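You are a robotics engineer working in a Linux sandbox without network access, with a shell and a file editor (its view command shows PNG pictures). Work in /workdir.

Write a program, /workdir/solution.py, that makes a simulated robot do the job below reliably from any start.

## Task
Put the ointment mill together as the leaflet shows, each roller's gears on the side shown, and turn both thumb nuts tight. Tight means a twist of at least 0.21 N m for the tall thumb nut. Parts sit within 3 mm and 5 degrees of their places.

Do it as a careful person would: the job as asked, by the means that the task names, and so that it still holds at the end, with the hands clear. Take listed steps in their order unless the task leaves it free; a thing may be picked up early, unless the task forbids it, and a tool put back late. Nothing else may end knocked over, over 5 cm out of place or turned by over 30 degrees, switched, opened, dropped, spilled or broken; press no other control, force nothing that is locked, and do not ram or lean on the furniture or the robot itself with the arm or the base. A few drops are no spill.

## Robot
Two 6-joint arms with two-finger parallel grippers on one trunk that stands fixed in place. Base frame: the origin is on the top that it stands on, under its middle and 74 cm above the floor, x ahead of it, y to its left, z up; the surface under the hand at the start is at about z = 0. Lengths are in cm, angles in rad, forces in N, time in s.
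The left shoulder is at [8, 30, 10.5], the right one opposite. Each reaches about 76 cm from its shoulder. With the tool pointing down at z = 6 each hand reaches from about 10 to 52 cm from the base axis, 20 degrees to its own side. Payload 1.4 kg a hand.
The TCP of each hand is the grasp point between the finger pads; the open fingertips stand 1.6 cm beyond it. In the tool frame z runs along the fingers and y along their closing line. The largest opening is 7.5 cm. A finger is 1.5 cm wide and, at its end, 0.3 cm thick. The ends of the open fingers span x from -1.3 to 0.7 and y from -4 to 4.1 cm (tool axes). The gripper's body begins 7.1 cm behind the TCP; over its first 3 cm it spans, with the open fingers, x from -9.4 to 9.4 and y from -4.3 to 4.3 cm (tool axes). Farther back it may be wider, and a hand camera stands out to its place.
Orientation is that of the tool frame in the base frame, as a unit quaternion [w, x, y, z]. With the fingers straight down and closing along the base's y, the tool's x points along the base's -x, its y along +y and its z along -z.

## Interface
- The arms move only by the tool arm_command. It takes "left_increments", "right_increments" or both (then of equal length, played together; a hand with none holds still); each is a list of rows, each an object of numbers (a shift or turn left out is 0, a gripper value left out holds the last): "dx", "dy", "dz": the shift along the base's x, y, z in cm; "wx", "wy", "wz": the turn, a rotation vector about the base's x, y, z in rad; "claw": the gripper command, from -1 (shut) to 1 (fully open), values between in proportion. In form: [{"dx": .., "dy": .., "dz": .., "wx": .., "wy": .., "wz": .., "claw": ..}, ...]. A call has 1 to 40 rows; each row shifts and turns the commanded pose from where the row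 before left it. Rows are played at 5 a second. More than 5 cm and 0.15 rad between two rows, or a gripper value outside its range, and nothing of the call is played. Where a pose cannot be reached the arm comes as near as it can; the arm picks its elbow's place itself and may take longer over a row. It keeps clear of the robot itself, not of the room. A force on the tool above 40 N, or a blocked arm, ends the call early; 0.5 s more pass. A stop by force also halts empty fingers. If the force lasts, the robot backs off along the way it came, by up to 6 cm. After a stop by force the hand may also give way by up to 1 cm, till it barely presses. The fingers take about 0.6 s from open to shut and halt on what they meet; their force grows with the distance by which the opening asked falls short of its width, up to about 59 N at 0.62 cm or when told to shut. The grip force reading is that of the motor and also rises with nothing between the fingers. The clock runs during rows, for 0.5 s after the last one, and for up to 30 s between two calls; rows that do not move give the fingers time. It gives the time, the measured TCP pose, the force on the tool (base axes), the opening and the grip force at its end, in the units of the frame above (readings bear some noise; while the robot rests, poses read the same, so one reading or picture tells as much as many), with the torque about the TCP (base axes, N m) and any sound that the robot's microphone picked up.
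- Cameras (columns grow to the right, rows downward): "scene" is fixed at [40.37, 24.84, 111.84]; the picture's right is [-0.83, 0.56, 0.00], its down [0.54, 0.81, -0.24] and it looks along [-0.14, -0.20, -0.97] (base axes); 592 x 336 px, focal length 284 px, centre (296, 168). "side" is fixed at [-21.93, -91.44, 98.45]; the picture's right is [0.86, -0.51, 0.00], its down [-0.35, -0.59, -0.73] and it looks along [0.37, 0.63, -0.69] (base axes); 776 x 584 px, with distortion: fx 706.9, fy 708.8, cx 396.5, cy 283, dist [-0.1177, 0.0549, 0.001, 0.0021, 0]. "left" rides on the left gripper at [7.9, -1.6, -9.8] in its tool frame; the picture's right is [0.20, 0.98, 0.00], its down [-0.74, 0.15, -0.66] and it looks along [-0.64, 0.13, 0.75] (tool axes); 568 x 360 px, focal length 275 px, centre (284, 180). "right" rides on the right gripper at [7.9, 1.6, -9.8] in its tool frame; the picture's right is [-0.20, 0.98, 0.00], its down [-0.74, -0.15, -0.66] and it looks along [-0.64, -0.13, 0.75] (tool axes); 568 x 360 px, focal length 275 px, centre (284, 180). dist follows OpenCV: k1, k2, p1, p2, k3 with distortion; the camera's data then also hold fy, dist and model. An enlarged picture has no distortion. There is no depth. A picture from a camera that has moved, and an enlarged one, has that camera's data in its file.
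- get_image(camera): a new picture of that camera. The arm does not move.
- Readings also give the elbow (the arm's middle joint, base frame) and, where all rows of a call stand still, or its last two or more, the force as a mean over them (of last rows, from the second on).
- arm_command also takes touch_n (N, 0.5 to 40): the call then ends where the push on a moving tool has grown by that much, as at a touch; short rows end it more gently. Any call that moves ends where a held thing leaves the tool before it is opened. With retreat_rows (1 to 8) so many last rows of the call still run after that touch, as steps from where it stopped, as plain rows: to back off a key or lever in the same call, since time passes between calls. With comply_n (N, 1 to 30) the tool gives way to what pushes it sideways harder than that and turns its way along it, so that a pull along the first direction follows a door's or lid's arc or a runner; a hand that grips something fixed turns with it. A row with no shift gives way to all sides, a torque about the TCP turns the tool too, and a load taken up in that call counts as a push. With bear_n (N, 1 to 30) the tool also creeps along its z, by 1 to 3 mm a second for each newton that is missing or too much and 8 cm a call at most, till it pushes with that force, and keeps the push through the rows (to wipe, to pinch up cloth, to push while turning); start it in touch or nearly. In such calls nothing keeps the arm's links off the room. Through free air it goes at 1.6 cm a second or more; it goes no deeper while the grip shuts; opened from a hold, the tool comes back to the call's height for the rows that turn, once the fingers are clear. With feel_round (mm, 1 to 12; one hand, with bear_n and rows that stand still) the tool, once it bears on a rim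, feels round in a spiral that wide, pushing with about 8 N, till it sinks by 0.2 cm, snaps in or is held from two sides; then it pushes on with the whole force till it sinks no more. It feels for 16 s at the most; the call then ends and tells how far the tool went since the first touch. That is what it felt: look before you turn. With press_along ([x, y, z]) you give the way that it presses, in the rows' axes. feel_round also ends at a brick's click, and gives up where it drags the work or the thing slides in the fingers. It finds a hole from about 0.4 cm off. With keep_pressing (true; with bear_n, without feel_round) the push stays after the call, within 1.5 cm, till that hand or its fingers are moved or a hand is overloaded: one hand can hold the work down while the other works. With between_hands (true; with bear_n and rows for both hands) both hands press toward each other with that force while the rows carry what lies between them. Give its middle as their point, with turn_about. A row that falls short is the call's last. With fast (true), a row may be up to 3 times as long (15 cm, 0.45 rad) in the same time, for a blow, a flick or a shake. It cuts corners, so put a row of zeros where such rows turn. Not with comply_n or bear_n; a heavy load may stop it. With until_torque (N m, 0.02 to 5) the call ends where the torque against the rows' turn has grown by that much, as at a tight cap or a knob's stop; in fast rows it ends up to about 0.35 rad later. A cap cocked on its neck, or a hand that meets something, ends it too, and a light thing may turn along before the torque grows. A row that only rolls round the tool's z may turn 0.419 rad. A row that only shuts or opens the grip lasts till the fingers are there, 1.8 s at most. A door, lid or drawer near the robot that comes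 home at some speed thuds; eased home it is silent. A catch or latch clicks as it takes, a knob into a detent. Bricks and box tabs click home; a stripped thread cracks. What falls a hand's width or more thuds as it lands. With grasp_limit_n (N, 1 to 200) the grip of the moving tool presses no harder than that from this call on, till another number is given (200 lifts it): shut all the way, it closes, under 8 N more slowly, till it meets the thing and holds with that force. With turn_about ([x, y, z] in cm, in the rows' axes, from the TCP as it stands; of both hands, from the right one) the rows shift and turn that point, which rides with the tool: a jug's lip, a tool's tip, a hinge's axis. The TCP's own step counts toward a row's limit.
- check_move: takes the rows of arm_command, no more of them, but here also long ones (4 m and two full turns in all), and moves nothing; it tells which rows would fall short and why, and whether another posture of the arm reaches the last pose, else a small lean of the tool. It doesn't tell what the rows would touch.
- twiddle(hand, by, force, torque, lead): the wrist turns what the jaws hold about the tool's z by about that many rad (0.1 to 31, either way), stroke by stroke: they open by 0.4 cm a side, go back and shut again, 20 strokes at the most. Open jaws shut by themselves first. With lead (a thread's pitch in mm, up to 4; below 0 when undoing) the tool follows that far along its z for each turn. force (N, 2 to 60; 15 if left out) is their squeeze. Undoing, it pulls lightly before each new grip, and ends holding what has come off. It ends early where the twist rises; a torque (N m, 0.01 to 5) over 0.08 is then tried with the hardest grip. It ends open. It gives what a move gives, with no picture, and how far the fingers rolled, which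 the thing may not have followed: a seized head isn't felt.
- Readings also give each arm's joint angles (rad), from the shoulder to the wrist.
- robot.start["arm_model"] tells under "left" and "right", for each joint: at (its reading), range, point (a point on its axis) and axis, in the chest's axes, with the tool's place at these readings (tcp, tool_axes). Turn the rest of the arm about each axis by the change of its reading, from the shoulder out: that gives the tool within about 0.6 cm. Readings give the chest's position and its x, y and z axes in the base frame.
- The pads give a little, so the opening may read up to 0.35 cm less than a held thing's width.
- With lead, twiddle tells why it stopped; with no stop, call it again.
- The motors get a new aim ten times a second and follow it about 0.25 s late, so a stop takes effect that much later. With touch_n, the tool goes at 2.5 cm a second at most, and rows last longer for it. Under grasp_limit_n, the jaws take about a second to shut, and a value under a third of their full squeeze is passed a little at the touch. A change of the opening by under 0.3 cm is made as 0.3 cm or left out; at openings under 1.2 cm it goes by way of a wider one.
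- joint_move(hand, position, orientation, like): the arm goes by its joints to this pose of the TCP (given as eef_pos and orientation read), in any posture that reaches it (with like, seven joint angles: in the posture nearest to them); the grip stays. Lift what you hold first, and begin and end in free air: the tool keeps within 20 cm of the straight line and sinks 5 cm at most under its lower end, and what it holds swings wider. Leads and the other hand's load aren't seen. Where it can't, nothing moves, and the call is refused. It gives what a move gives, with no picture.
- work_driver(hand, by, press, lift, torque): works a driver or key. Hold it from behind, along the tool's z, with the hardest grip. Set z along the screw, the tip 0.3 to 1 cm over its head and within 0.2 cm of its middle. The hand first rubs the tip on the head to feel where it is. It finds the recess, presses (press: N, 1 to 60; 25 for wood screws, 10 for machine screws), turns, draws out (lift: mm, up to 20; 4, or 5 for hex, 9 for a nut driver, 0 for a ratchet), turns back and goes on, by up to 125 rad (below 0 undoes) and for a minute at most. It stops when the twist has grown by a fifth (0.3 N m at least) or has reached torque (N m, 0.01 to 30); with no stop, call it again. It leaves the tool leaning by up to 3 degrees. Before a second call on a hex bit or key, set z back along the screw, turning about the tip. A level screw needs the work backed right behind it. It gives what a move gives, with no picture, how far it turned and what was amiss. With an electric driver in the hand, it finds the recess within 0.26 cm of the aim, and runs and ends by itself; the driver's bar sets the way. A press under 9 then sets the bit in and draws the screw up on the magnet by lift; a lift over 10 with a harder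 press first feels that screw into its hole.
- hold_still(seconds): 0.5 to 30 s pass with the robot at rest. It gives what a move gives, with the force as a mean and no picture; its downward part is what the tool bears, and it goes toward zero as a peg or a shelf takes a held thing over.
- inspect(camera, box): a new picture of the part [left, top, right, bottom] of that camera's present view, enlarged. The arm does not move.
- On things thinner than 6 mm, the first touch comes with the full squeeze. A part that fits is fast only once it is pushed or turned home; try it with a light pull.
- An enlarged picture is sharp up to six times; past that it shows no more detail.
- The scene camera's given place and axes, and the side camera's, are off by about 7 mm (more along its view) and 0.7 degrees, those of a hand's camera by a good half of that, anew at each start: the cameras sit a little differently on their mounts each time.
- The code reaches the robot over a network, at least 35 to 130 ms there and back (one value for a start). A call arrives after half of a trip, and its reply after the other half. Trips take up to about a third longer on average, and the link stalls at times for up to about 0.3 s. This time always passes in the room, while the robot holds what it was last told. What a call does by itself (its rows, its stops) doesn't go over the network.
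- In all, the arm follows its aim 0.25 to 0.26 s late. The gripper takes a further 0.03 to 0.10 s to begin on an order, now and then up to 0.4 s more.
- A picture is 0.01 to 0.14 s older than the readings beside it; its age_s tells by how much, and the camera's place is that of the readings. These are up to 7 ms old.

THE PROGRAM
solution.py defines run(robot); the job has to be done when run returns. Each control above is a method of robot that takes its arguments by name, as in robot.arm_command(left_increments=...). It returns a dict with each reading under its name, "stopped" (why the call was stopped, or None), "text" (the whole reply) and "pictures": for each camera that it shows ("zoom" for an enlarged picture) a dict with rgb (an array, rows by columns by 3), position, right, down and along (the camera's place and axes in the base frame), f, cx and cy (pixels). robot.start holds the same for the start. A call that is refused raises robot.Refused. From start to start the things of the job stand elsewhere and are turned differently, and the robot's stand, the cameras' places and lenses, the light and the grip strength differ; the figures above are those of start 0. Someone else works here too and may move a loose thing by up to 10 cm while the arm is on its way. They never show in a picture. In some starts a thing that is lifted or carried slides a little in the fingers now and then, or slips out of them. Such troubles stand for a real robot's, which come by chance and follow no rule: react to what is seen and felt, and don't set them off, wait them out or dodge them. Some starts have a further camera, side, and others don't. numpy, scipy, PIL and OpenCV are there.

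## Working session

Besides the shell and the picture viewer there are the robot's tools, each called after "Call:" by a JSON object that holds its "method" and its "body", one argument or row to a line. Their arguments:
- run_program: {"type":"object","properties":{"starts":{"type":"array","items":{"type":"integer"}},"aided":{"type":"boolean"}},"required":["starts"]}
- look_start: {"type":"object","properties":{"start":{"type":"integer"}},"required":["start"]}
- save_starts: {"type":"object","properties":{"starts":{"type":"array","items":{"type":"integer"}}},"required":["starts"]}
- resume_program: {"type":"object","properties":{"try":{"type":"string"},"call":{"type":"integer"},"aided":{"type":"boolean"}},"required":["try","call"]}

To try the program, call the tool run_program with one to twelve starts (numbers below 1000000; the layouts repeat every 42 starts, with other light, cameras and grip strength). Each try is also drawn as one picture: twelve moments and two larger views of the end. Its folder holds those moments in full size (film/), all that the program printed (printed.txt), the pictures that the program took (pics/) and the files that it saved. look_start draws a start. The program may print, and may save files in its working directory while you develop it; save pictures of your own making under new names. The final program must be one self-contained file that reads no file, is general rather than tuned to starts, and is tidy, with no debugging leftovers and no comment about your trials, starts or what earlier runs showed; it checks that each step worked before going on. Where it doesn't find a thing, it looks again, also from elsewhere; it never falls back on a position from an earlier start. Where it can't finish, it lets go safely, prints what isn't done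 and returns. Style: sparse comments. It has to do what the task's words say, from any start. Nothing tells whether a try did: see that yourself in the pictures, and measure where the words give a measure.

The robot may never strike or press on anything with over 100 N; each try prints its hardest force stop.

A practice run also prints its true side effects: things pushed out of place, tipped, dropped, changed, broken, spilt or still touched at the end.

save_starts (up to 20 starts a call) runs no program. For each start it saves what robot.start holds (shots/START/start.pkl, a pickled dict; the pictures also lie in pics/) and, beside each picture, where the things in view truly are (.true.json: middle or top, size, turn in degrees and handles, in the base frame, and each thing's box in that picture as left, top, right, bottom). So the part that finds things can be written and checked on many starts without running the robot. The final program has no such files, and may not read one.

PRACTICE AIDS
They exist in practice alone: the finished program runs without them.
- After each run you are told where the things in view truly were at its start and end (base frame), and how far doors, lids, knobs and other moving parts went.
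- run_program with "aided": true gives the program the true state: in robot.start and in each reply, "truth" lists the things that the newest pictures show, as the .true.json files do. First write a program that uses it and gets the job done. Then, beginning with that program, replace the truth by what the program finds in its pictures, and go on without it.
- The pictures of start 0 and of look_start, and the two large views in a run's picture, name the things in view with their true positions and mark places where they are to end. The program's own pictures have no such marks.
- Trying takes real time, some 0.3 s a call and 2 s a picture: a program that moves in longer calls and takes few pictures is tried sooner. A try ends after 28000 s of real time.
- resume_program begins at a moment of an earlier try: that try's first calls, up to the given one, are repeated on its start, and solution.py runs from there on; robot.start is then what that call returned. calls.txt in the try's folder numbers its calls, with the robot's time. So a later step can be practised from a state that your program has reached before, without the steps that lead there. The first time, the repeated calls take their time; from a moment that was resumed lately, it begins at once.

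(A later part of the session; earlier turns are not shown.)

```bash
cd /workdir; cat src/g_job.py
```

```text
# ---------------------------------------------------------------- the job

class Seat:
    """A part's place on the frame. It is brought to `approach` and lined up by its key points over the gate: the
    height at which it meets the frame, and the one under which it has surely gone in. Seen farther aside than
    `leeway`, it is not in its place."""

    def __init__(self, kind, T, approach, gate, keys, tolerance, leeway=0.5):
        self.kind, self.T, self.approach, self.gate = kind, T, np.array(approach), gate
        self.keys, self.tolerance, self.leeway = np.array(keys), np.array(tolerance), leeway


SEATS = [Seat(PAN, shift(2.22, 0, FLOOR), (-0.5, 0, 12.4), (8.5, 7.5), [(-6, 0, 0), (6, 0, 0)], (0.11, 0.17), leeway=0.26),
         *(Seat(kind, shift(x, 0, AXLE) @ rz(-PI / 2), (0, 0, 8.3), (3.5, 2.6), [(-6.2, 0, 0), (6.2, 0, 0)], (0.15, 0.15))
           for kind, x in zip(ROLLERS, SLOTS)),
         *(Seat(BAR, shift(SLOTS[1], STUD_Y * s, WALL_TOP - 2.4), (0, 0, 6), (2.8, 2.0), [(2.1, 0, 2.4), (-1, 0, 2.4)], (0.12, 0.12))
           for s in BOTH),
         Seat(HOPPER, shift(STUD_X, 0, 10.7), (0, 0, 4.5), (1.6, 1.1), [(0, STUD_Y * s, 2) for s in BOTH], (0.12, 0.12)),
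         *(Seat(NUT, shift(STUD_X, STUD_Y * s, 13.7), (0, 0, 3), (0.6, 0.3), [(0, 0, 0)], (0.1, 0.1)) for s in BOTH),
         Seat(CHUTE, shift(-6.95, 0, FLOOR), (-1, 0, 4), (1.5, 0.9), [(-0.4, 6.4 * s, 0) for s in BOTH], (0.13, 0.13))]
LIFT = np.array([0, 0, 4.5])
NUT_START, NUT_HOME, NUT_OPENING = 13.7, 13.1, 5.15
FREE_TWIST, FULL_TWIST = 0.19, 0.48  # N m as read, of which about 0.12 is the joints' friction


def withdrawn(tool, distance=5.0):
    """The tool drawn back and up, in the plane of the fingers."""
    way = unit((tool[..., 2, :3] - EZ) * (1, 0, 1))
    return tool @ shift(*np.moveaxis(way * distance, -1, 0))


def from_above(tools):
    return tools[..., 2, 2] < -0.6


def crowding(giver):
    """For each grip of the giver's load: how near it would bring the two hands."""
    P = apply(giver.hold @ giver.load.kind.grips, hand_model(-giver.side, 5.0)[0].skin)
    room = giver.hand[0].distance(P.reshape(-1, 3), 4).reshape(len(P), -1).min(1)
    return np.where(room > 1, 2 / room.clip(1, 4), np.inf)


def nearest(poses, T):
    """Which of the poses is turned most like T."""
    return norm(gap(poses, T)[:, 3:], axis=1).argmin()


class Job(Bench):
    def __init__(self, robot):
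        super().__init__(robot)
        self.tried, self.placed, self.handled = {}, {}, None

    # ------------------------------------------------------------ choosing hands and grips

    def strain(self, arm, tools, straight, reserve):
        """How awkward these tool poses are, with a straight lift from them; endless where out of reach."""
        q = arm.ik(np.array([tools, shift(z=straight) @ tools]))
        left = arm.reserve(q).min(0)
        across = np.maximum(-arm.side * q[0, ..., 0] - 0.9, 0)
        cost = 0.15 / (0.1 + abs(left)) + 0.3 * q[0, ..., 4] ** 2 + 2 * (1 + tools[..., 2, 2]) + across * (arm.side * tools[..., 1, 3] < 0)
        allowed = norm(q[0, ..., None, :] - arm.barred, axis=-1).min(-1, initial=1) > 0.3
        return np.where((left > reserve) & allowed, cost, np.inf)

    def grips(self, arm, thing, T, straight=1.0, reserve=0.03, cants=(0,)):
        """For each grip of the thing at T: its least cost over the thing's symmetries and the fingers' cants,
        and the poses of the thing and of the tool that have it."""
        kind = thing.kind
        poses, cants = np.tile(T @ kind.turns, (len(cants), 1, 1)), np.repeat(cants, len(kind.turns))[:, None]
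        tools = poses[:, None] @ kind.grips @ about((0, 0, 1), (rz if kind is NUT else rx)(cants))
        costs = self.strain(arm, tools, straight, reserve) + 6 * abs(cants) + 0.1 * norm(kind.grips[:, :2, 3], axis=1)
        hand = hand_model(arm.side, kind.widths[1] + kind.slack)[0]
        costs[(lowest(kind.model, tools @ inv(kind.grips)) < -0.9) | (lowest(hand, tools) < 0)] = np.inf
        for i, column in enumerate(costs.T):
            for fit in np.array_split(np.argsort(column)[:np.isfinite(column).sum()], [1, 6]):
                if len(fit) and np.argmin(column) in fit:
                    way = [tools[fit, i], withdrawn(tools[fit, i], 2), withdrawn(tools[fit, i]), shift(*LIFT / 2) @ tools[fit, i]]
                    q = arm.reach(np.array(way))
                    room = self.clearance(arm, q.reshape(-1, 6), kind.width(kind.grips[i]) + kind.slack, thing).reshape(4, -1).min(0)
                    column[fit] += np.where((room > 0) & (arm.reserve(q).min(0) > -0.01), 0.3 / (0.3 + abs(room)) - 1, np.inf)
        best = costs.argmin(0)
        return costs.min(0) + 1, poses[best], tools[best, range(len(best))]

    def spots(self, thing):
        """Poses on bare table at which the thing could be set down."""
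        P = np.c_[rng.uniform((11, -55), (55, 55), (2500, 2)), np.zeros(2500)]
        size = norm((thing.model.hi - thing.model.lo)[:2]) / 2
        edge = cv2.distanceTransform(np.uint8(self.plan.table & self.plan.seen), cv2.DIST_L2, 3) * Plan.CELL
        P = P[self.plan.at(edge, self.plan.project(P)) > size]
        for model, T in [(t.model, t.T) for t in self.besides(thing)] + [(KEEP_OUT, np.eye(4))]:
            P = P[model.distance(apply(inv(T), P + 0.5 * EZ), 20) > size + 2.5]
        places = shift(*P[:500].T) @ rz(rng.uniform(-PI, PI, len(P[:500])))
        return np.vstack([places @ lay for lay in thing.kind.lays])

    def next_move(self, thing, seat):
        """The arm, its grip and what it does next: fit the thing, set it down to take it anew, or pass it on."""
        def both(*where, **options):
            return map(np.array, zip(*(self.grips(arm, thing, *where, **options) for arm in self.arms)))

        kind = thing.kind
        square = kind in ROLLERS or any(arm.load for arm in self.arms) or (kind is NUT and abs(thing.T[2, 2]) > 0.7)
        take, sources, tools = both(thing.T, cants=(0,) if square else (0, 0.2, -0.2, 0.38, -0.38))
        for i, arm in enumerate(self.arms):
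            if arm.load:
                take[i], take[1 - i] = np.inf, take[1 - i] + crowding(arm)
        give, goals, _ = both(self.frame.T @ seat.T, seat.gate[0] + 0.8, 0.05)
        give[:, ~from_above(kind.grips)] = np.inf
        tried = self.tried.setdefault(seat, np.zeros(take.shape))
        take += 0.5 * tried + 0.3 * tried.sum(1, keepdims=True)
        costs, action = take + give, functools.partial(self.fit_in, seat)
        if kind is BAR and np.isinf(take[:, from_above(kind.grips)]).all():
            costs, action = take, functools.partial(self.hold_out, dict(zip(self.arms, give.clip(0, 4))))
        elif np.isinf(costs).all() and np.isfinite(take).any():
            spots, action = self.spots(thing), self.put_down
            there = np.stack([self.strain(arm, spots[:, None] @ kind.grips, 1, 0.14) for arm in self.arms], 1)
            far = 0.01 * (norm(spots[:, :2, 3] - thing.T[:2, 3], axis=1) + 2 * norm(spots[:, :2, 3] - self.frame.T[:2, 3], axis=1))
            far += 1 - spots[:, 2, 2]
            for n, s in enumerate(np.argsort((take + there).min((1, 2)) + (there + give).min((1, 2)).clip(0, 50) + far)[:30]):
                here, poses, _ = both(spots[s], 1, 0.12)
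                via = take + here + min((here + give).min(), 50) + far[s]
                if via.min() < costs.min():
                    costs, goals = via, poses
                if costs.min() < 50 and n > 2:
                    break
        if np.isinf(costs).all():
            raise Trouble(f"no hand can bring the {kind.name} from where it lies")
        best = np.unravel_index(costs.argmin(), costs.shape)
        arm, thing.T = self.arms[best[0]], sources[best]
        tried[best] += 1
        return arm, inv(thing.T) @ tools[best], functools.partial(action, arm, goals[best])

    # ------------------------------------------------------------ taking and setting down

    def widest(self, arm, thing, grip):
        """How far the fingers have room to open round the thing."""
        q = arm.reach(np.array([withdrawn(thing.T @ grip, distance) for distance in (0, 2, 5)]))
        openings = np.linspace(min(thing.kind.width(grip) + 3.6, FULL_OPENING), thing.kind.width(grip) + thing.kind.slack, 3)
        return next((opening for opening in openings if self.clearance(arm, q, opening, thing).min() > 0.2), openings[-1])

    def pick(self, arm, thing, grip, reach):
        kind = thing.kind
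        self.travel(arm, arm.reach(withdrawn(thing.T @ grip)))
        arm.claw(self.widest(arm, thing, grip))
        if not self.locate(arm, thing, reach):
            return False
        arm.line(withdrawn(thing.T @ grip, 3))
        if not self.locate(arm, thing, 1.5):
            return False
        arm.line(withdrawn(thing.T @ grip, 0.15))
        self.locate(arm, thing, 0.7)
        arm.trim(thing.T @ grip, [(0, 0, TIP)], (0.18, 0.18, 0.13))
        arm.claw(0)
        if not arm.holds(kind, grip):
            arm.claw(kind.width(grip) + kind.slack)
            arm.line(withdrawn(arm.tool))
            raise Trouble(f"the fingers missed the {kind.name}")
        square = min(kind.grips, key=lambda option: norm(option - grip))
        self.forget(thing)
        self.handled = thing
        arm.load, arm.hold = thing, inv(square @ nudge(gap(thing.T @ square, arm.tool) * (1, 0, 1, 0, 1, 0)))
        if self.other(arm).load:
            self.let_go(self.other(arm))
        self.lift(arm)
        if not self.inspect_load(arm, self.look(arm)):
            raise Trouble(f"the {kind.name} sits wrongly in the fingers")
        return True

    def lift(self, arm):
        """Raises the load straight up, off the table or out of the frame."""
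        corners = apply(inv(self.frame.T) @ arm.tool @ arm.hold, arm.load.model.corners)
        inside = abs(corners.mean(0)[:2] - (SLOTS[1], 0)).max() < 7
        rise = max(LIFT[2], inside * (WALL_TOP + 1.5 - corners[:, 2].min()))
        if corners[:, 2].min() < STUD_TOP + 1:
            arm.line(shift(z=rise) @ arm.tool)

    def let_go(self, arm):
        thing = arm.load
        thing.T, arm.load = arm.tool @ arm.hold, None
        arm.claw(thing.kind.width(inv(arm.hold)) + thing.kind.slack)
        arm.line(withdrawn(arm.tool))

    def need_room(self, arm, T):
        q = arm.reach(T @ inv(arm.hold))
        if self.clearance(arm, q[None])[0] < -0.4 or norm(gap(arm.fk(q) @ arm.hold, T)[3:]) > 0.1:
            raise Trouble(f"the {arm.load.kind.name} has slid too far in the fingers")

    def put_down(self, arm, T):
        thing = arm.load
        self.travel(arm, arm.reach(shift(*LIFT) @ T @ inv(arm.hold)))
        self.inspect_load(arm, self.look(arm))
        self.need_room(arm, T)
        arm.line(shift(z=-0.3) @ T @ inv(arm.hold), 0.6)
        self.let_go(arm)
        thing.T = T
        self.locate(arm, thing, 1.5)

    def hold_out(self, onward, arm, _):
        """Holds the load where the other hand can take it by its top, with a grip whose onward cost is low."""
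        thing, taker, angles = arm.load, self.other(arm), rng.uniform(-PI, PI, (3, 20000))
        poses = shift(*rng.uniform((22, -12, 24), (42, 12, 32), (20000, 3)).T) @ rz(angles[0]) @ ry(angles[1]) @ rz(angles[2])
        poses = poses[(self.strain(arm, poses @ inv(arm.hold), 3, 0.15) < 4) & (arm.side * poses[:, 1, 2] < 0)][:1000]
        poses = poses[self.clearance(arm, arm.reach(poses @ inv(arm.hold)), coarse=True) > 2]
        tops = from_above(thing.kind.grips)
        costs = self.strain(taker, poses[:, None] @ thing.kind.grips[tops], 4, 0.2) + (crowding(arm) + onward[taker])[tops]
        costs = np.sort(costs)[:, :2].mean(1) + self.strain(arm, poses @ inv(arm.hold), 3, 0.15)
        self.travel(arm, arm.reach(poses[costs.argmin()] @ inv(arm.hold)))
        self.inspect_load(arm, self.look(arm))
        thing.T = arm.tool @ arm.hold

    # ------------------------------------------------------------ fitting

    def sight(self, arm):
        view = self.look(arm)
        self.anchor(arm, view)
        self.inspect_load(arm, view)

    def line_up(self, arm, seat, T):
        """Brings the load over the pose T, so that the shoulder alone lowers it there and a little farther."""
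        for _ in range(4):
            goal, keys = T @ inv(arm.hold), apply(arm.hold, seat.keys)
            hover = arm.fk(arm.reach(shift(z=-0.3) @ goal) - arm.lowering(0.9))
            if norm(apply(arm.tool, keys) - apply(hover, keys), axis=1).max() > 0.9:
                arm.line(shift(z=0.2) @ hover)
            elif not arm.trim(hover, keys, (0.4, 0.4, 0.3)) + arm.trim(goal, keys, (*seat.tolerance, 0.2), coast=True):
                return
            self.sight(arm)

    def offsets(self, arm, seat, T):
        return apply(arm.tool @ arm.hold - T, seat.keys)

    def height(self, arm, seat, T):
        return self.offsets(arm, seat, T)[:, 2].max()

    def work_down(self, arm, seat, T, level):
        """Jiggles the load toward T while it sinks, and tells whether it got under the level."""
        drift = np.zeros(6)
        for size, press in ((0.7, 0.022), (1.1, 0.024), (1.1, 0.03), (1.1, 0.035), (1.1, 0.035)):
            if self.height(arm, seat, T) < level:
                break
            before = arm.tool[2, 3]
            step = arm.steer(shift(z=self.height(arm, seat, T)) @ T @ inv(arm.hold), apply(arm.hold, seat.keys))
            drift += 0.7 * step * (size > 1)
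            arm.jiggle(step + drift, press, size)
            self.sight(arm)
            if size > 1 and arm.tool[2, 3] > before - 0.1:
                break
        return self.height(arm, seat, T) < level

    def enter(self, arm, seat, T):
        """Gets the load through the gate, trying anew a little to the side where it stays caught."""
        top, through = seat.gate
        level = through
        for attempt in range(8):
            self.need_room(arm, T)
            aside = shift(*0.9 * np.sqrt(attempt) * seat.tolerance * (np.cos(2.4 * attempt), np.sin(2.4 * attempt))) @ T
            self.line_up(arm, seat, shift(z=top) @ aside)
            arm.dip(self.height(arm, seat, T) - top + 0.7)
            self.sight(arm)
            level = np.clip(self.height(arm, seat, T) - top + through - 0.15, level, through + 0.2)
            if through < self.height(arm, seat, T) < top - 0.25:
                arm.dip(self.height(arm, seat, T) - through + 0.5)
                self.sight(arm)
            if self.work_down(arm, seat, aside, level) and norm(self.offsets(arm, seat, T).mean(0)[:2]) < 0.75:
                return
            arm.dip(self.height(arm, seat, T) - top - 0.7)
            self.sight(arm)
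        raise Trouble(f"the {seat.kind.name} does not go in")

    def centre(self, arm, seat, T):
        """Sets a load that has play in its seat down in the middle of it."""
        for attempt in range(5):
            if attempt:
                arm.dip(self.height(arm, seat, T) - 0.8)
                self.sight(arm)
            self.line_up(arm, seat, shift(z=0.1) @ T)
            arm.dip(self.height(arm, seat, T))
            self.sight(arm)
            off = self.offsets(arm, seat, T).mean(0)
            if norm(off[:2].clip(-0.25, 0.25) * (1.5, 0.6)) < 0.2 and off[2] < 0.25:
                break

    def fit_in(self, seat, arm, T):
        thing, entry = arm.load, shift(-0.5 * (seat.kind is PAN)) @ T
        self.travel(arm, arm.reach(shift(*seat.approach) @ T @ inv(arm.hold)))
        self.sight(arm)
        self.enter(arm, seat, entry)
        arm.line(shift(z=seat.kind is PAN) @ entry @ inv(arm.hold), 0.5)
        self.sight(arm)
        if seat.kind is PAN:
            self.centre(arm, seat, T)
        else:
            self.work_down(arm, seat, T, 0.1 if seat.kind is NUT else 0.3)
        self.let_go(arm)
        self.check(arm, thing, seat, T)

    def check(self, arm, thing, seat, T):
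        """Sees whether the part sits in its place, and in doubt looks again from elsewhere."""
        sightings = []
        for view in itertools.chain([self.look(arm)], self.overviews(arm, apply(T, thing.model.middle), 19, 28)):
            self.anchor(arm, view)
            found = view.best_fit(thing.model, T, [0.3] * 3 + [0.05] * 3, self.covers(arm, thing), [T, thing.T])
            if found.share > 0.57 and found.count > 25:
                sightings.append(found)
                poses, _, counts = map(np.array, zip(*sightings))
                off = np.average(apply(poses - T, seat.keys), 0, counts ** 2)
                spare = seat.leeway - norm(off.mean(0)[:2])
                thing.fitted = spare > 0 and -0.6 < off[:, 2].max() < 0.38
                if (thing.fitted and spare > 1.5 / np.sqrt(counts.sum())) or len(sightings) == 3:
                    break
        if not sightings:
            raise Trouble(f"the {thing.kind.name} is not in its place")
        thing.T = np.array(T if thing.fitted else sightings[-1].T)
        self.known.append(thing)

    def bring(self, seat):
        for _ in range(8):
            loose = [t for t in self.things if t.kind is seat.kind and not t.fitted]
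            if not loose:
                raise Trouble(f"no {seat.kind.name} is to be seen")
            thing = self.handled if self.handled in loose else loose[0]
            arm, grip, carry_on = self.next_move(thing, seat)
            if self.pick(arm, thing, grip, 3 if self.tried[seat].sum() < 3 else 4.5):
                carry_on()
            if thing.fitted:
                return thing
        raise Trouble(f"the {seat.kind.name} does not stay in its place")

    # ------------------------------------------------------------ screwing

    def stroke(self, arm, nut, grip):
        """The longest run of poses of the nut, turning clockwise, that the arm can follow with this grip."""
        poses = nut.T @ rz(-ALL_ROUND)
        q = arm.ik(np.array([poses, shift(z=1) @ poses]) @ grip)
        fine = (arm.reserve(q).min(0) > 0.03) & (self.clearance(arm, q[1], NUT_OPENING, nut) > 0.2)
        runs = [list(run) for good, run in itertools.groupby(np.tile(range(len(fine)), 2), fine.__getitem__) if good]
        return poses[max(runs, key=len, default=[])]

    def regrip(self, arm, nut, grip, turns):
        """Goes back over the nut to where a stroke begins, and takes hold of it."""
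        back = turns[nearest(turns @ grip, arm.tool)::-1]
        arm.follow(arm.reach(np.array([*shift(z=1) @ back, shift(z=0.2) @ turns[0]]) @ grip))
        view, covers = self.look(arm), self.covers(arm, nut)
        found = view.best_fit(NUT.model, nut.T, [0.25] * 3 + [0.01] * 3, covers, [nut.T])
        if found.share > 0.45:
            off = (found.T - nut.T)[:3, 3]
            arm.correction = shift(*-0.4 * off[:2]) @ arm.correction
            turns[:, 2, 3] = nut.T[2, 3] = np.clip(nut.T[2, 3] + 0.6 * off[2], NUT_HOME + 0.1, NUT_START)
        arm.trim(turns[0] @ grip, [(0, 0, TIP)], (0.2, 0.2, 0.15))
        arm.claw(0)
        if not arm.holds(NUT, grip):
            if view.painted(NUT, nut.T, covers) < 0.5:
                nut.fitted = False
                self.forget(nut)
            raise Trouble("the fingers missed the thumb nut")

    def withstands(self, arm, nut):
        """Turns on in small steps while the nut resists, and tells whether it took the full twist."""
        for q in arm.reach(about(nut.T[:3, 3], rz(-np.arange(0.09, 0.7, 0.04))) @ arm.tool):
            arm.play([q - arm.offset + arm.sag(q)] * 2)
            if not FREE_TWIST < arm.moment[2] < FULL_TWIST:
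                break
        return arm.moment[2] >= FULL_TWIST

    def tighten(self, nut):
        """Runs the nut down with a grip that slips before the thread is strained, till it withstands two grips in a row."""
        grip = NUT.grips[nearest(NUT.grips, ry(PI - 0.52))]
        turns, arm = max(((self.stroke(arm, nut, grip), arm) for arm in self.arms), key=lambda pair: len(pair[0]))
        self.travel(arm, arm.reach(withdrawn(turns[len(turns) // 2] @ grip)))
        arm.claw(NUT_OPENING)
        self.anchor(arm, self.look(arm))
        arm.line(shift(z=1) @ turns[len(turns) // 2] @ grip)
        held = 0
        for _ in range(36):
            self.regrip(arm, nut, grip, turns[held * len(turns) // 3:])
            held = held + 1 if self.withstands(arm, nut) else 0
            ahead = ALL_ROUND[1:len(turns) - nearest(turns @ grip, arm.tool)]
            if len(ahead) and arm.moment[2] <= FREE_TWIST:
                with contextlib.suppress(Trouble):  # the fingers may slide off a nut that has come home
                    pressed = shift(z=-0.3 * np.minimum(ahead, 1)) @ about(nut.T[:3, 3], rz(-ahead))
                    arm.follow(arm.reach(pressed @ arm.tool), grasp_limit_n=30)
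            if arm.moment[2] > FREE_TWIST:
                arm.play([arm.read])
            arm.claw(NUT_OPENING)
            if held == 2:
                break
        arm.line(withdrawn(arm.tool))
        if held < 2 or nut.T[2, 3] > NUT_HOME + 0.5:
            raise Trouble("the thumb nut does not screw down tight")

    # ------------------------------------------------------------ the whole

    def free_hand(self, arm):
        """Sets down whatever the hand holds and draws it back."""
        if arm.loaded:
            self.lift(arm)
            spots, grip = self.spots(arm.load), inv(arm.hold)
            costs = self.strain(arm, spots @ grip, LIFT[2], 0.05) + 0.03 * norm(spots[:, :2, 3] - self.frame.T[:2, 3], axis=1)
            costs[lowest(arm.hand[0], spots @ grip) < -0.3] = np.inf
            spots = spots[np.argsort(costs - spots[:, 2, 2])[:min(60, np.isfinite(costs).sum())]]
            room = np.min([self.clearance(arm, arm.reach(withdrawn(spots @ grip, back))) for back in (0, 5)], axis=0)
            return self.put_down(arm, spots[np.argmax(room > min(0.4, room.max() - 0.05))])
        if arm.load:
            arm.load.T, arm.load = arm.tool @ arm.hold, None
        if arm.tool[2, 3] < 22:
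            arm.claw(arm.opening + 1.5)
            arm.line(withdrawn(arm.tool, 3))

    def prepare(self):
        for arm in self.arms:
            arm.jump(np.r_[arm.q[0], STANCES[0, 1:]])
        self.survey(thorough=True)
        if not self.frame:
            raise Trouble("the frame is not to be seen")
        self.calibrate()

    def install(self, seat):
        if seat not in self.placed or not self.placed[seat].fitted:
            self.placed[seat] = self.bring(seat)
        if seat.kind is NUT:
            self.tighten(self.placed[seat])

    def regroup(self, thorough):
        """Clears the hands and finds out anew where everything is."""
        for arm in self.arms:
            self.free_hand(arm)
        missing, lost = self.survey(thorough), self.handled
        if lost and lost not in self.known and (thorough or lost.kind in missing):
            self.hunt(lost)

    def persist(self, step, *arguments):
        for attempt in itertools.count():
            try:
                if attempt:
                    self.regroup(thorough=attempt > 1)
                return step(*arguments)
            except Exception:
                if attempt == 9:
                    raise


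def run(robot):
    job, open_seats = Job(robot), list(SEATS)
    try:
        job.persist(job.prepare)
        while open_seats:
            job.persist(job.install, open_seats[0])
            del open_seats[0]
        print("The mill is put together and both thumb nuts are tight.")
    except Exception as trouble:
        print(f"Gave up: {trouble}. Not done: {', '.join(seat.kind.name for seat in open_seats)}.")
    for step, arm in itertools.product((job.free_hand, job.stand), job.arms):
        with contextlib.suppress(Trouble, robot.Refused):
            step(arm)
```

```bash
cd /workdir; cat src/f_bench.py
```

```text
# ---------------------------------------------------------------- the bench: what is where, and ways round it

FIXTURES = Model([drum((0, 0), 6.5, 2, 0, 8), box((-12, 3.5), (-3.5, 3.5), (0, 60))]
                 + [solid for s in BOTH for solid in (box((2, 10), (19.5 * s, 40.5 * s), (0, 1)), drum((6, 30 * s), 5, 2, 0, 13))])
KEEP_OUT = Model(FIXTURES.solids + [box((1.7, 10.3), (18.7 * s, 41.3 * s), (0, 6.3)) for s in BOTH])
WALL_X, ARM_BERTH = 69.5, 4.0
WORK_AREA = Model([box((7, 66), (-68, 68), (0, 1))])
LEVERS = np.array([40, 40, 35, 25, 20, 15])


class Thing:
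    def __init__(self, kind, T):
        self.kind, self.model, self.T = kind, kind.model, T
        self.fitted = False


def lump(x, y, turn, half, height):
    """Something unknown that has to be kept clear of."""
    return Thing(Kind("other thing", Model([box(*np.outer(half, BOTH), (0, height))]), None), shift(x, y) @ rz(turn))


@functools.lru_cache(None)
def landmark(frame, *parts):
    return joined([(thing.model, inv(frame.T) @ thing.T) for thing in (frame, *parts)])


class Bench:
    def __init__(self, robot):
        self.robot = robot
        self.arms = [Arm(robot, "left", 1), Arm(robot, "right", -1)]
        self.things, self.known, self.frame, self.plan = [], [], None, None
        self.scene_shift = np.eye(4)
        self.table_colours = {}

    def besides(self, *ignored):
        return [thing for thing in self.things if thing not in ignored]

    def forget(self, thing):
        self.known = [other for other in self.known if other is not thing]

    def other(self, arm):
        return self.arms[arm is self.arms[0]]

    def clearance(self, arm, q, opening=None, ignored=None, coarse=False):
        """The least room round the arm, for each row of joint angles. The coarse check also takes in the load."""
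        hand = arm.hand[0] if opening is None else hand_model(arm.side, round(opening, 1))[0]
        points = hand.skin[::3 if coarse else 1]
        spare = np.minimum(0.07 * norm(points[:, ::2] - (0, 1.6), axis=1), 0.7)
        if coarse and arm.load:
            load = apply(arm.hold, arm.load.model.skin[::2])
            points, spare = np.vstack([points, load]), np.r_[spare, np.zeros(len(load))]
        frames = arm.links(q)
        P = np.concatenate([apply(frames[3], points)] + [apply(T, link.skin[::12]) for link, T in zip(LINKS[1:], frames[1:])], 1)
        spare = np.r_[spare, np.zeros(P.shape[1] - len(spare))]
        room = np.minimum(P[..., 2], WALL_X - P[..., 0])
        upper = LINKS[0].distance(apply(inv(frames[0]), P[:, :len(points)]).reshape(-1, 3), 0).reshape(len(P), -1)
        room[:, :len(points)] = np.minimum(room[:, :len(points)], upper)
        P, room = P.reshape(-1, 3), room.ravel()
        other = self.other(arm)
        obstacles = [(t.model, t.T, 0) for t in self.besides(ignored, arm.load)] + [(KEEP_OUT, np.eye(4), 0)]
        for model, T, berth in obstacles + [(*part, ARM_BERTH) for part in other.body(other.q if coarse else other.stance())]:
            corners = apply(T, model.corners)
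            near = np.flatnonzero(P[:, 2] < corners[:, 2].max() + 3 + berth)
            near = near[((P[near] > corners.min(0) - 3 - berth) & (P[near] < corners.max(0) + 3 + berth)).all(1)]
            if len(near):
                room[near] = np.minimum(room[near], model.distance(apply(inv(T), P[near]), 3 + berth) - berth)
        return np.minimum((room.reshape(len(q), -1) - spare).min(1), 2.3)

    def route(self, arm, goal, berth=2.0):
        """Rows of joint angles that lead to the goal, clear of everything and well over the table."""
        ends = np.array([arm.q, goal])
        at_ends, tips = self.clearance(arm, ends, coarse=True), arm.fk(ends)[:, :3, 3]
        low = apply(arm.hold, arm.load.model.corners) if arm.load else np.array([(0, y, 1.6) for y in (-4, 4)])
        floors = apply(arm.fk(ends), low)[..., 2].min(1)

        def free(q):
            T = arm.fk(q)
            away = norm(T[:, None, :3, 3] - tips, axis=2)
            fine = (arm.reserve(q) > min(0, arm.reserve(ends).min()) - 0.01) & (T[:, 2, 3] < 48)
            fine &= apply(T, low)[..., 2].min(1) > np.minimum((floors - 0.3 + 0.5 * away).min(1), 8)
            if fine.any():
                fine[fine] = self.clearance(arm, q[fine], coarse=True) > np.minimum((at_ends - 0.25 + 0.1 * berth * away[fine]).min(1), berth)
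            return fine

        def rows(corners):
            marks, stops = np.r_[0, np.cumsum(norm(np.diff(corners, axis=0) * LEVERS, axis=1))], [0.0]
            while stops[-1] < marks[-1] or len(stops) < 2:
                stops.append(stops[-1] + min(3.2, 0.9 + 0.35 * min(stops[-1], marks[-1] - stops[-1])))
            return np.array([np.interp(stops[1:], marks, angles) for angles in corners.T]).T

        @functools.lru_cache(None)
        def snags(a, b):
            q = rows(nodes[[a, b]])
            return q[~free(q)]

        if free(rows(ends)).all():
            return rows(ends)
        nodes = ends[0] + rng.uniform(-0.25, 1.25, (700, 1)).clip(0, 1) * (goal - ends[0])
        nodes += rng.uniform(0.1, 1.3, (700, 1)) * rng.normal((0, -0.25, -0.3, 0, 0, 0), (0.2, 0.35, 0.35, 0.3, 0.25, 0.4), (700, 6))
        above = rng.normal(0, 1.5, (100, 3)) + rng.uniform(2, 16, (100, 1)) * EZ
        nodes[:100] = arm.reach(shift(*above.T) @ arm.fk(np.tile(ends, (50, 1))))
        nodes = np.vstack([ends, nodes[free(nodes)]])
        lengths = norm((nodes[:, None] - nodes) * LEVERS, axis=2) + 1e-6
        costs = lengths ** 1.15 + 2
        for _ in range(120):
            onward, chain = dijkstra(costs, indices=1, return_predecessors=True)[1], [0]
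            while chain[-1] != 1:
                chain.append(onward[chain[-1]])
            blocked = next((pair for pair in zip(chain, chain[1:]) if len(snags(*pair))), None)
            if not blocked:
                short = [0]
                while short[-1] != 1:
                    short.append(next(node for node in chain[::-1] if not len(snags(short[-1], node))))
                return rows(nodes[short])
            squares = (((nodes - snags(*blocked)[len(snags(*blocked)) // 2]) * LEVERS) ** 2).sum(1)
            along = (squares - squares[:, None]) / (2 * lengths) + lengths / 2
            costs += 40 * np.exp((along ** 2 - squares - (along - along.clip(0, lengths)) ** 2) / 30)
            costs[blocked[::-1]] = 1e6
        if berth < 0.8:
            raise Trouble(f"the {arm.name} arm finds no free way")
        return self.route(arm, goal, 0.6 * berth)

    def travel(self, arm, goal):
        if not self.other(arm).load:
            self.stand(self.other(arm))
        arm.follow(self.route(arm, goal))
        if abs(arm.q - goal).max() > 0.035:
            arm.jump(goal)

    def stand(self, arm, stance=0):
        goal = arm.stance(stance)
        if abs(goal - arm.q).max() > 0.1:
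            arm.correction = np.eye(4)
            arm.follow(self.route(arm, goal))
            arm.jump(goal)

    # ------------------------------------------------------------ looking from above

    def photograph(self, plan):
        """Adds to the plan what the scene camera now sees of the table and the plan still lacks."""
        picture = self.robot.start["pictures"]["scene"]
        whole = View(picture["rgb"], self.scene_shift @ camera_pose(picture), picture["f"], (picture["cx"], picture["cy"]))
        plan = plan or Plan(whole.eye)
        wanted = ~plan.seen & ~plan.shade([(FIXTURES, np.eye(4))] + [part for arm in self.arms for part in arm.body(arm.q)], 9)
        ground = plan.ground(np.argwhere(wanted[::8, ::8])[:, ::-1] * 8.0)
        uv = whole.project(ground[(ground[:, 0] > 5) & (ground[:, 0] < 73) & (abs(ground[:, 1]) < 75)])
        uv = uv[((uv > 1) & (uv < whole.size - 1)).all(1)]
        tile = whole.size / max(1.0, plan.f / whole.f)
        for centre in np.unique(uv // (tile - 2), axis=0) * (tile - 2) + tile / 2 - 1:
            corner = np.clip(centre - tile / 2, 0, whole.size - tile - 0.01)
            zoom = self.robot.inspect(camera="scene", box=np.r_[corner, corner + tile].clip(0).tolist())["pictures"]["zoom"]
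            plan.paste(View(zoom["rgb"], whole.camera, zoom["f"], (zoom["cx"], zoom["cy"])), wanted)
        middle = np.s_[100:500:4, 250:950:4]
        plan.table_colour = np.median(plan.rgb[middle][plan.seen[middle]], axis=0)
        return plan

    def identify(self, plan):
        """Finds all that stands on the table, and gives the kinds that are missing or doubtful."""
        self.things = list(self.known)
        fitted = [thing for thing in self.known if thing.fitted]
        for stand in (thing for thing in self.known if thing.kind in (FRAME, RACK)):
            T = plan.refit(stand.model, stand.T, 5, [(t.model, t.T, 0) for t in fitted]).T
            if norm(apply(T - stand.T, stand.model.corners), axis=1).max() > 1:
                for thing in fitted * (stand is self.frame) + [stand]:
                    thing.T = T @ inv(stand.T) @ thing.T
        missing = [FRAME, LEAFLET, RACK, *LOOSE]
        for thing in self.things:
            missing.remove(thing.kind)
        missing = [kind for kind in missing if not self.spot(plan, kind, 1.1)]
        for kind in missing:
            if kind.colour not in ("pale", "blue"):
                self.spot(plan, kind, 0.95)
        self.frame = next((t for t in self.things if t.kind is FRAME), None)
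        strange = ~grown(plan.colours["bare"] | plan.shade([(t.model, t.T) for t in self.things], 8) | ~plan.seen | ~plan.table, 8)
        for contour in cv2.findContours(np.uint8(strange), cv2.RETR_EXTERNAL, cv2.CHAIN_APPROX_SIMPLE)[0]:
            centre, size, angle = cv2.minAreaRect(np.float32(plan.ground(contour[:, 0])[:, :2]))
            half = np.array(size) / 2 + 1
            if half.max() < 12:
                self.things.append(lump(*centre, np.radians(angle), half, min(14, 2.5 * half.min())))
        return missing

    def spot(self, plan, kind, least):
        """Adds a thing of this kind if the plan shows one with at least that merit."""
        covers = [(t.model, t.T, 0) for t in self.things]
        T = self.in_rack(plan, kind) if kind in ROLLERS else None
        if T is None:
            taken = [(RACK_BAY if kind is NUT and t.kind is RACK else t.model, t.T) for t in self.things]
            T = plan.find(FULL_RACK if kind is RACK else kind, plan.shade(taken, 3), covers, least)
        if T is not None:
            on_rack = any(model is RACK.model and model.depth(apply(inv(at) @ T, [0.15 * EZ]))[0] > 0 for model, at, _ in covers)
            self.things.append(Thing(kind, shift(z=0.45 * on_rack) @ T))
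        return T is not None

    def in_rack(self, plan, kind):
        racks = [(FULL_RACK.model, t.T, 0) for t in self.things if t.kind is RACK]
        places = [T @ cradle @ rz(way) for _, T, _ in racks for cradle in CRADLES for way in HALVES]
        shares = [max(plan.painted(kind, T @ shift(x), racks) for x in (-0.6, -0.3, 0, 0.3, 0.6)) for T in places]
        return places[np.argmax(shares)] if places and max(shares) > 0.62 else None

    def survey(self, thorough):
        """Looks the table over, moving the arms to uncover what they hide."""
        plan, stances = None, (0, 0)
        for _ in range(4):
            for arm, stance in zip(self.arms, stances):
                self.stand(arm, stance)
            self.plan = plan = self.photograph(plan)
            missing = self.identify(plan)
            hidden = plan.silhouette(WORK_AREA, np.eye(4)) & ~plan.seen & ~plan.shade([(FIXTURES, np.eye(4))], 9)
            shades = [[hidden & plan.shade(arm.body(arm.stance(i)), 9) for i in range(len(STANCES))] for arm in self.arms]
            before, stances = stances, tuple(np.sum(shades, axis=(2, 3)).argmin(1))
            gain = (hidden & ~shades[0][stances[0]] & ~shades[1][stances[1]]).sum() * Plan.CELL ** 2
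            if stances == before or gain < (1 if missing else 15) or not (missing or thorough):
                break
        return missing

    # ------------------------------------------------------------ looking from the hands

    def look(self, arm):
        arm.rest()
        picture = self.robot.get_image(camera=arm.name)["pictures"][arm.name]
        view = View(picture["rgb"], arm.tool @ arm.mount, picture["f"], (picture["cx"], picture["cy"]))
        view.fingers = view.silhouette(arm.hand[1], arm.tool)
        ground = view.ground(np.stack(np.meshgrid(*(np.arange(8.0, n, 16) for n in view.size)), -1).reshape(-1, 2))
        ground = ground[self.plan.shows(ground) & self.plan.at(self.plan.colours["bare"], self.plan.project(ground))]
        ground = ground[view.shows(ground, self.covers(arm))]
        if len(ground) > 15:
            self.table_colours[arm] = np.median(view.at(view.rgb, view.project(ground)), axis=0)
        view.table_colour = self.table_colours.get(arm, self.plan.table_colour)
        return view

    def covers(self, arm, *ignored):
        hands = [(arm.hand[1], arm.tool, 0.2)] + [(a.hand[0], a.tool, 0.7) for a in self.arms if a.load and a is not arm]
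        load = [(arm.load.model, arm.tool @ arm.hold, 0.15)] if arm.load and arm.load not in ignored else []
        near = [t for t in self.besides(arm.load, *ignored) if norm(t.T[:2, 3] - arm.tool[:2, 3]) < 30 and t.kind.colour]
        return hands + load + [(t.model, t.T, 0.0) for t in near]

    def viewpoints(self, arm, target, near, far):
        """Joint angles at which the hand's camera has the target clear of the fingers."""
        def some(lo, hi):
            return rng.uniform(lo, hi, 3000)

        camera = (shift(*target) @ rz(some(-PI, PI)) @ rx(PI + some(0, 0.8)) @ shift(z=-some(near, far))
                  @ rz(some(-PI, PI)) @ ry(some(-0.2, 0.2)) @ rx(-0.27))
        q = arm.ik(camera @ inv(arm.mount))
        q = q[(arm.reserve(q) > 0.08) & (abs(q[:, 4]) < 0.9) & (q[:, 3] > -0.3)][:120]
        return q[self.clearance(arm, q, coarse=True) > 2] if len(q) else q

    def calibrate(self):
        """Finds the joints' offsets, the cameras' seats and the frame's place from views of the frame."""
        start, middle = self.frame.T, shift(*FRAME.model.middle)
        mounts, sights, tips = [arm.mount for arm in self.arms], [], []
        spread = np.r_[1.5, 1.5, 0.015, 2 * ([0.02] * 3 + [0.05] * 3 + [0.3] * 3 + [0.006] * 3)]

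        def misfit(x):
            self.frame.T = start @ shift(x[0], x[1]) @ rz(x[2])
            for arm, mount, own in zip(self.arms, mounts, x[3:].reshape(2, 12)):
                arm.offset, arm.mount = own[:6], mount @ nudge(own[6:])
            gaps = [gap(self.frame.T @ middle, arm.fk(read + arm.offset) @ arm.mount @ seen @ middle) for arm, read, seen in sights]
            gaps += [gap(np.eye(4), arm.mount @ seen) * ([3] * 3 + [0.2] * 3) for arm, seen in tips]
            return np.r_[x / spread / 3, (np.array(gaps) / ([0.25] * 3 + [0.012] * 3)).ravel()]

        def solve():
            misfit(least_squares(misfit, np.zeros(27), x_scale=spread, loss="soft_l1").x)

        for arm in self.arms:
            self.stand(self.other(arm))
            places = self.viewpoints(arm, apply(start, (0, 0, 5)), 20, 36)
            heights = lowest(arm.hand[0], arm.fk(places))
            visited, brightest = [], 0
            for _ in range(11):
                novelty = norm((places[:, None] - visited) * (2, 2, 2, 1.5, 1.5, 0.6), axis=2).min(1) if visited else heights
                best = np.argmax(novelty * (heights > (18 if len(visited) > 1 else 20)))
                self.travel(arm, places[best])
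                heights[best] = 0
                view, covers = self.look(arm), self.covers(arm, self.frame)
                loose = 1.0 if len(visited) < 2 else 0.3
                guess = view.search(FRAME.model, self.frame.T @ rz(np.linspace(-0.12, 0.12, 5) * loose), 6 * loose, covers)[0]
                T, share, _ = view.fit(FRAME.model, guess, [2] * 3 + [0.08] * 3, covers, reaches=(14, 12, 10, 7, 5, 4, 3, 3))
                if share > 0.48:
                    visited.append(arm.q)
                    sights.append((arm, arm.read, inv(view.camera) @ T))
                    solve()
                brightest = np.maximum(brightest, view.rgb)
                if len(visited) == 6:
                    break
            if len(visited) < 4:
                raise Trouble(f"the {arm.name} hand's camera does not make out the frame")
            view, ends = View(brightest, arm.mount, view.f, view.centre), Model(fingers(arm.opening, 2), step=0.08)
            T, share, _ = view.fit(ends, np.eye(4), [0.5] * 3 + [0.004] * 3, start=view.search(ends, [np.eye(4)], 0.8)[0])
            if share > 0.25:
                tips.append((arm, inv(arm.mount) @ T))
                solve()
        self.scene_shift = shift(*self.frame.T[:2, 3] - start[:2, 3])
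        for thing in self.besides(self.frame):
            thing.T = self.scene_shift @ thing.T
        self.known = [thing for thing in self.things if thing.kind in (FRAME, LEAFLET, RACK)]

    def locate(self, arm, thing, reach):
        """Measures where a thing stands, near where it was last seen. Tells whether it stands much as was thought."""
        view, covers, kind, before = self.look(arm), self.covers(arm, thing), thing.kind, thing.T
        found = (view.recognise if reach > 2 else view.seek)(kind, before, reach, covers)
        if found.share < (0.5 if reach < 1 or view.painted(kind, found.T, covers) > 0.35 else 0.68):
            self.forget(thing)
            raise Trouble(f"the {kind.name} is not where it was seen")
        thing.T, giver, turned = found.T, self.other(arm), norm(gap(before, found.T)[3:]) > 0.5
        if turned and giver.load is thing:
            giver.hold = giver.hold @ rz(PI)
        return not turned and norm(apply(found.T - before, kind.model.corners), axis=1).max() < 3

    def inspect_load(self, arm, view):
        """Measures how the load sits in the fingers, and tells whether it was made out."""
        model, covers, prior = arm.load.model, self.covers(arm, arm.load), arm.tool @ arm.hold
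        if not arm.loaded:
            raise Trouble(f"the {arm.load.kind.name} slipped from the fingers")
        pads = arm.tool @ shift(z=1)
        steady = view.fit(model, prior, (0.06, 0.04, 0.06, 0.01, 0.03, 0.01), covers, prior, pads, (5, 4, 3, 3))
        slip, rounds = (1.0, 6) if steady.share > 0.58 else (2.2, 40)
        spread = (0.5 * slip, 0.1, 0.5 * slip, 0.03, 0.12 * slip, 0.03)
        guesses = view.search(model, pads @ ry(np.arange(-0.2 * slip, 0.21 * slip, 0.1)) @ inv(pads) @ prior, slip, covers)[:3]
        slid = view.best_fit(model, prior, spread, covers, [prior, *guesses], pads, rounds, 0.35 * slip, arm.load.kind)
        found = slid if slid.share > max(steady.share + 0.07, 0.45) and slid.count > max(0.7 * steady.count, 35) else steady
        if found.share > 0.4:
            arm.hold = inv(arm.tool) @ found.T
        return found.share > 0.4 or found.count < 40

    def anchor(self, arm, view):
        """Corrects the arm's place by where its camera sees the frame and the parts that sit snugly on it."""
        def near(guess):
            moved = [(other, at if growth else guess @ inv(T) @ at, growth) for other, at, growth in covers]
            return view.best_fit(model, guess, [0.4] * 3 + [0.012] * 3, moved, [guess, *view.search(model, [guess], 1, moved)])

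        parts = [self.frame] + [t for t in self.things if t.fitted and t.kind in (BAR, HOPPER)]
        model, covers, T = landmark(*parts), self.covers(arm, *parts), self.frame.T
        found = near(T)
        if found.share < 0.68:
            depths = shift(*np.outer(unit(apply(T, model.middle) - view.eye), np.linspace(-2.4, 2.4, 9))) @ T
            rivals = [match for match in map(near, view.search(model, depths, 3, covers)) if match.count > 80]
            found = max([found, *rivals], key=lambda match: match.share + 0.07 * (match is found))
        if found.share > 0.57 and found.count > 50:
            correction = T @ inv(found.T)
            arm.correction, view.camera = correction @ arm.correction, correction @ view.camera

    def overviews(self, arm, target, near, far):
        """Views of a place on the mill from up to three sides."""
        places = sorted(self.viewpoints(arm, target, near, far), key=lambda q: -(arm.fk(q) @ arm.mount)[2, 3])
        for place in places[:12:4]:
            self.travel(arm, place)
            yield self.look(arm)

    def hunt(self, thing):
        """Looks for a thing that has fallen on the mill or against it, round where it was last held."""
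        kind, model, middle = thing.kind, thing.model, apply(thing.T, thing.model.middle)
        P = np.vstack([apply(t.T, t.model.skin) for t in self.known])
        places = rng.normal(middle[:2], 3, (2500, 2))
        levels = [P[norm(P[:, :2] - place, axis=1) < 0.4 * model.radius + 0.6, 2].max(initial=1) - 1 for place in places]
        rests, ways = rng.choice(kind.rests, 2500), rng.normal(0, (0.2, 0.2, 3 if kind is NUT else 0.4), (2500, 3)).T
        turned = rx(ways[0]) @ ry(ways[1]) @ rz(ways[2] + np.arctan2(thing.T[1, 0], thing.T[0, 0])) @ rests @ shift(*-model.middle)
        poses = shift(*places.T, levels - lowest(model, turned)) @ turned
        self.things.append(lump(*middle[:2], 0, [model.radius + 2] * 2, max(levels) + 4))
        arm, sights = self.arms[int(middle[1] < 0)], []
        with contextlib.suppress(Trouble):
            for view in self.overviews(arm, np.r_[middle[:2], np.median(levels)], 22, 32):
                self.anchor(arm, view)
                sights.append((view, self.covers(arm, *(t for t in self.besides(*self.known) if t.kind is kind))))
        self.things.pop()
        found = []
        for first, (view, covers) in enumerate(sights):
            view.mute(kind, covers)
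            for T in view.search(model, poses[first::len(sights)], 3.5)[:15]:
                for other, hidden in (sights * 3)[first:][:2 * len(sights)]:
                    T = other.fit(model, T, [0.7] * 3 + [0.15] * 3, hidden).T
                _, shares, counts = zip(*(other.fit(model, T, [0.15] * 3 + [0.02] * 3, hidden) for other, hidden in sights))
                coloured = kind not in (BAR, NUT) or np.mean([other.painted(kind, T, hidden) for other, hidden in sights]) > 0.42
                if coloured and max(t.model.depth(apply(inv(t.T) @ T, model.skin)).max() for t in self.known) < 0.45:
                    found.append((np.dot(shares, counts) / (sum(counts) + 20), T))
        share, T = max(found, key=lambda entry: entry[0], default=(0, None))
        if share > 0.55:
            thing.T = T
            twins = [t for t in self.besides(*self.known) if t.model.depth(apply(inv(t.T) @ T, model.skin)).max() > 0
                     and (t.kind is kind or not t.kind.colour)]
            self.things = self.besides(*twins) + [thing]
```

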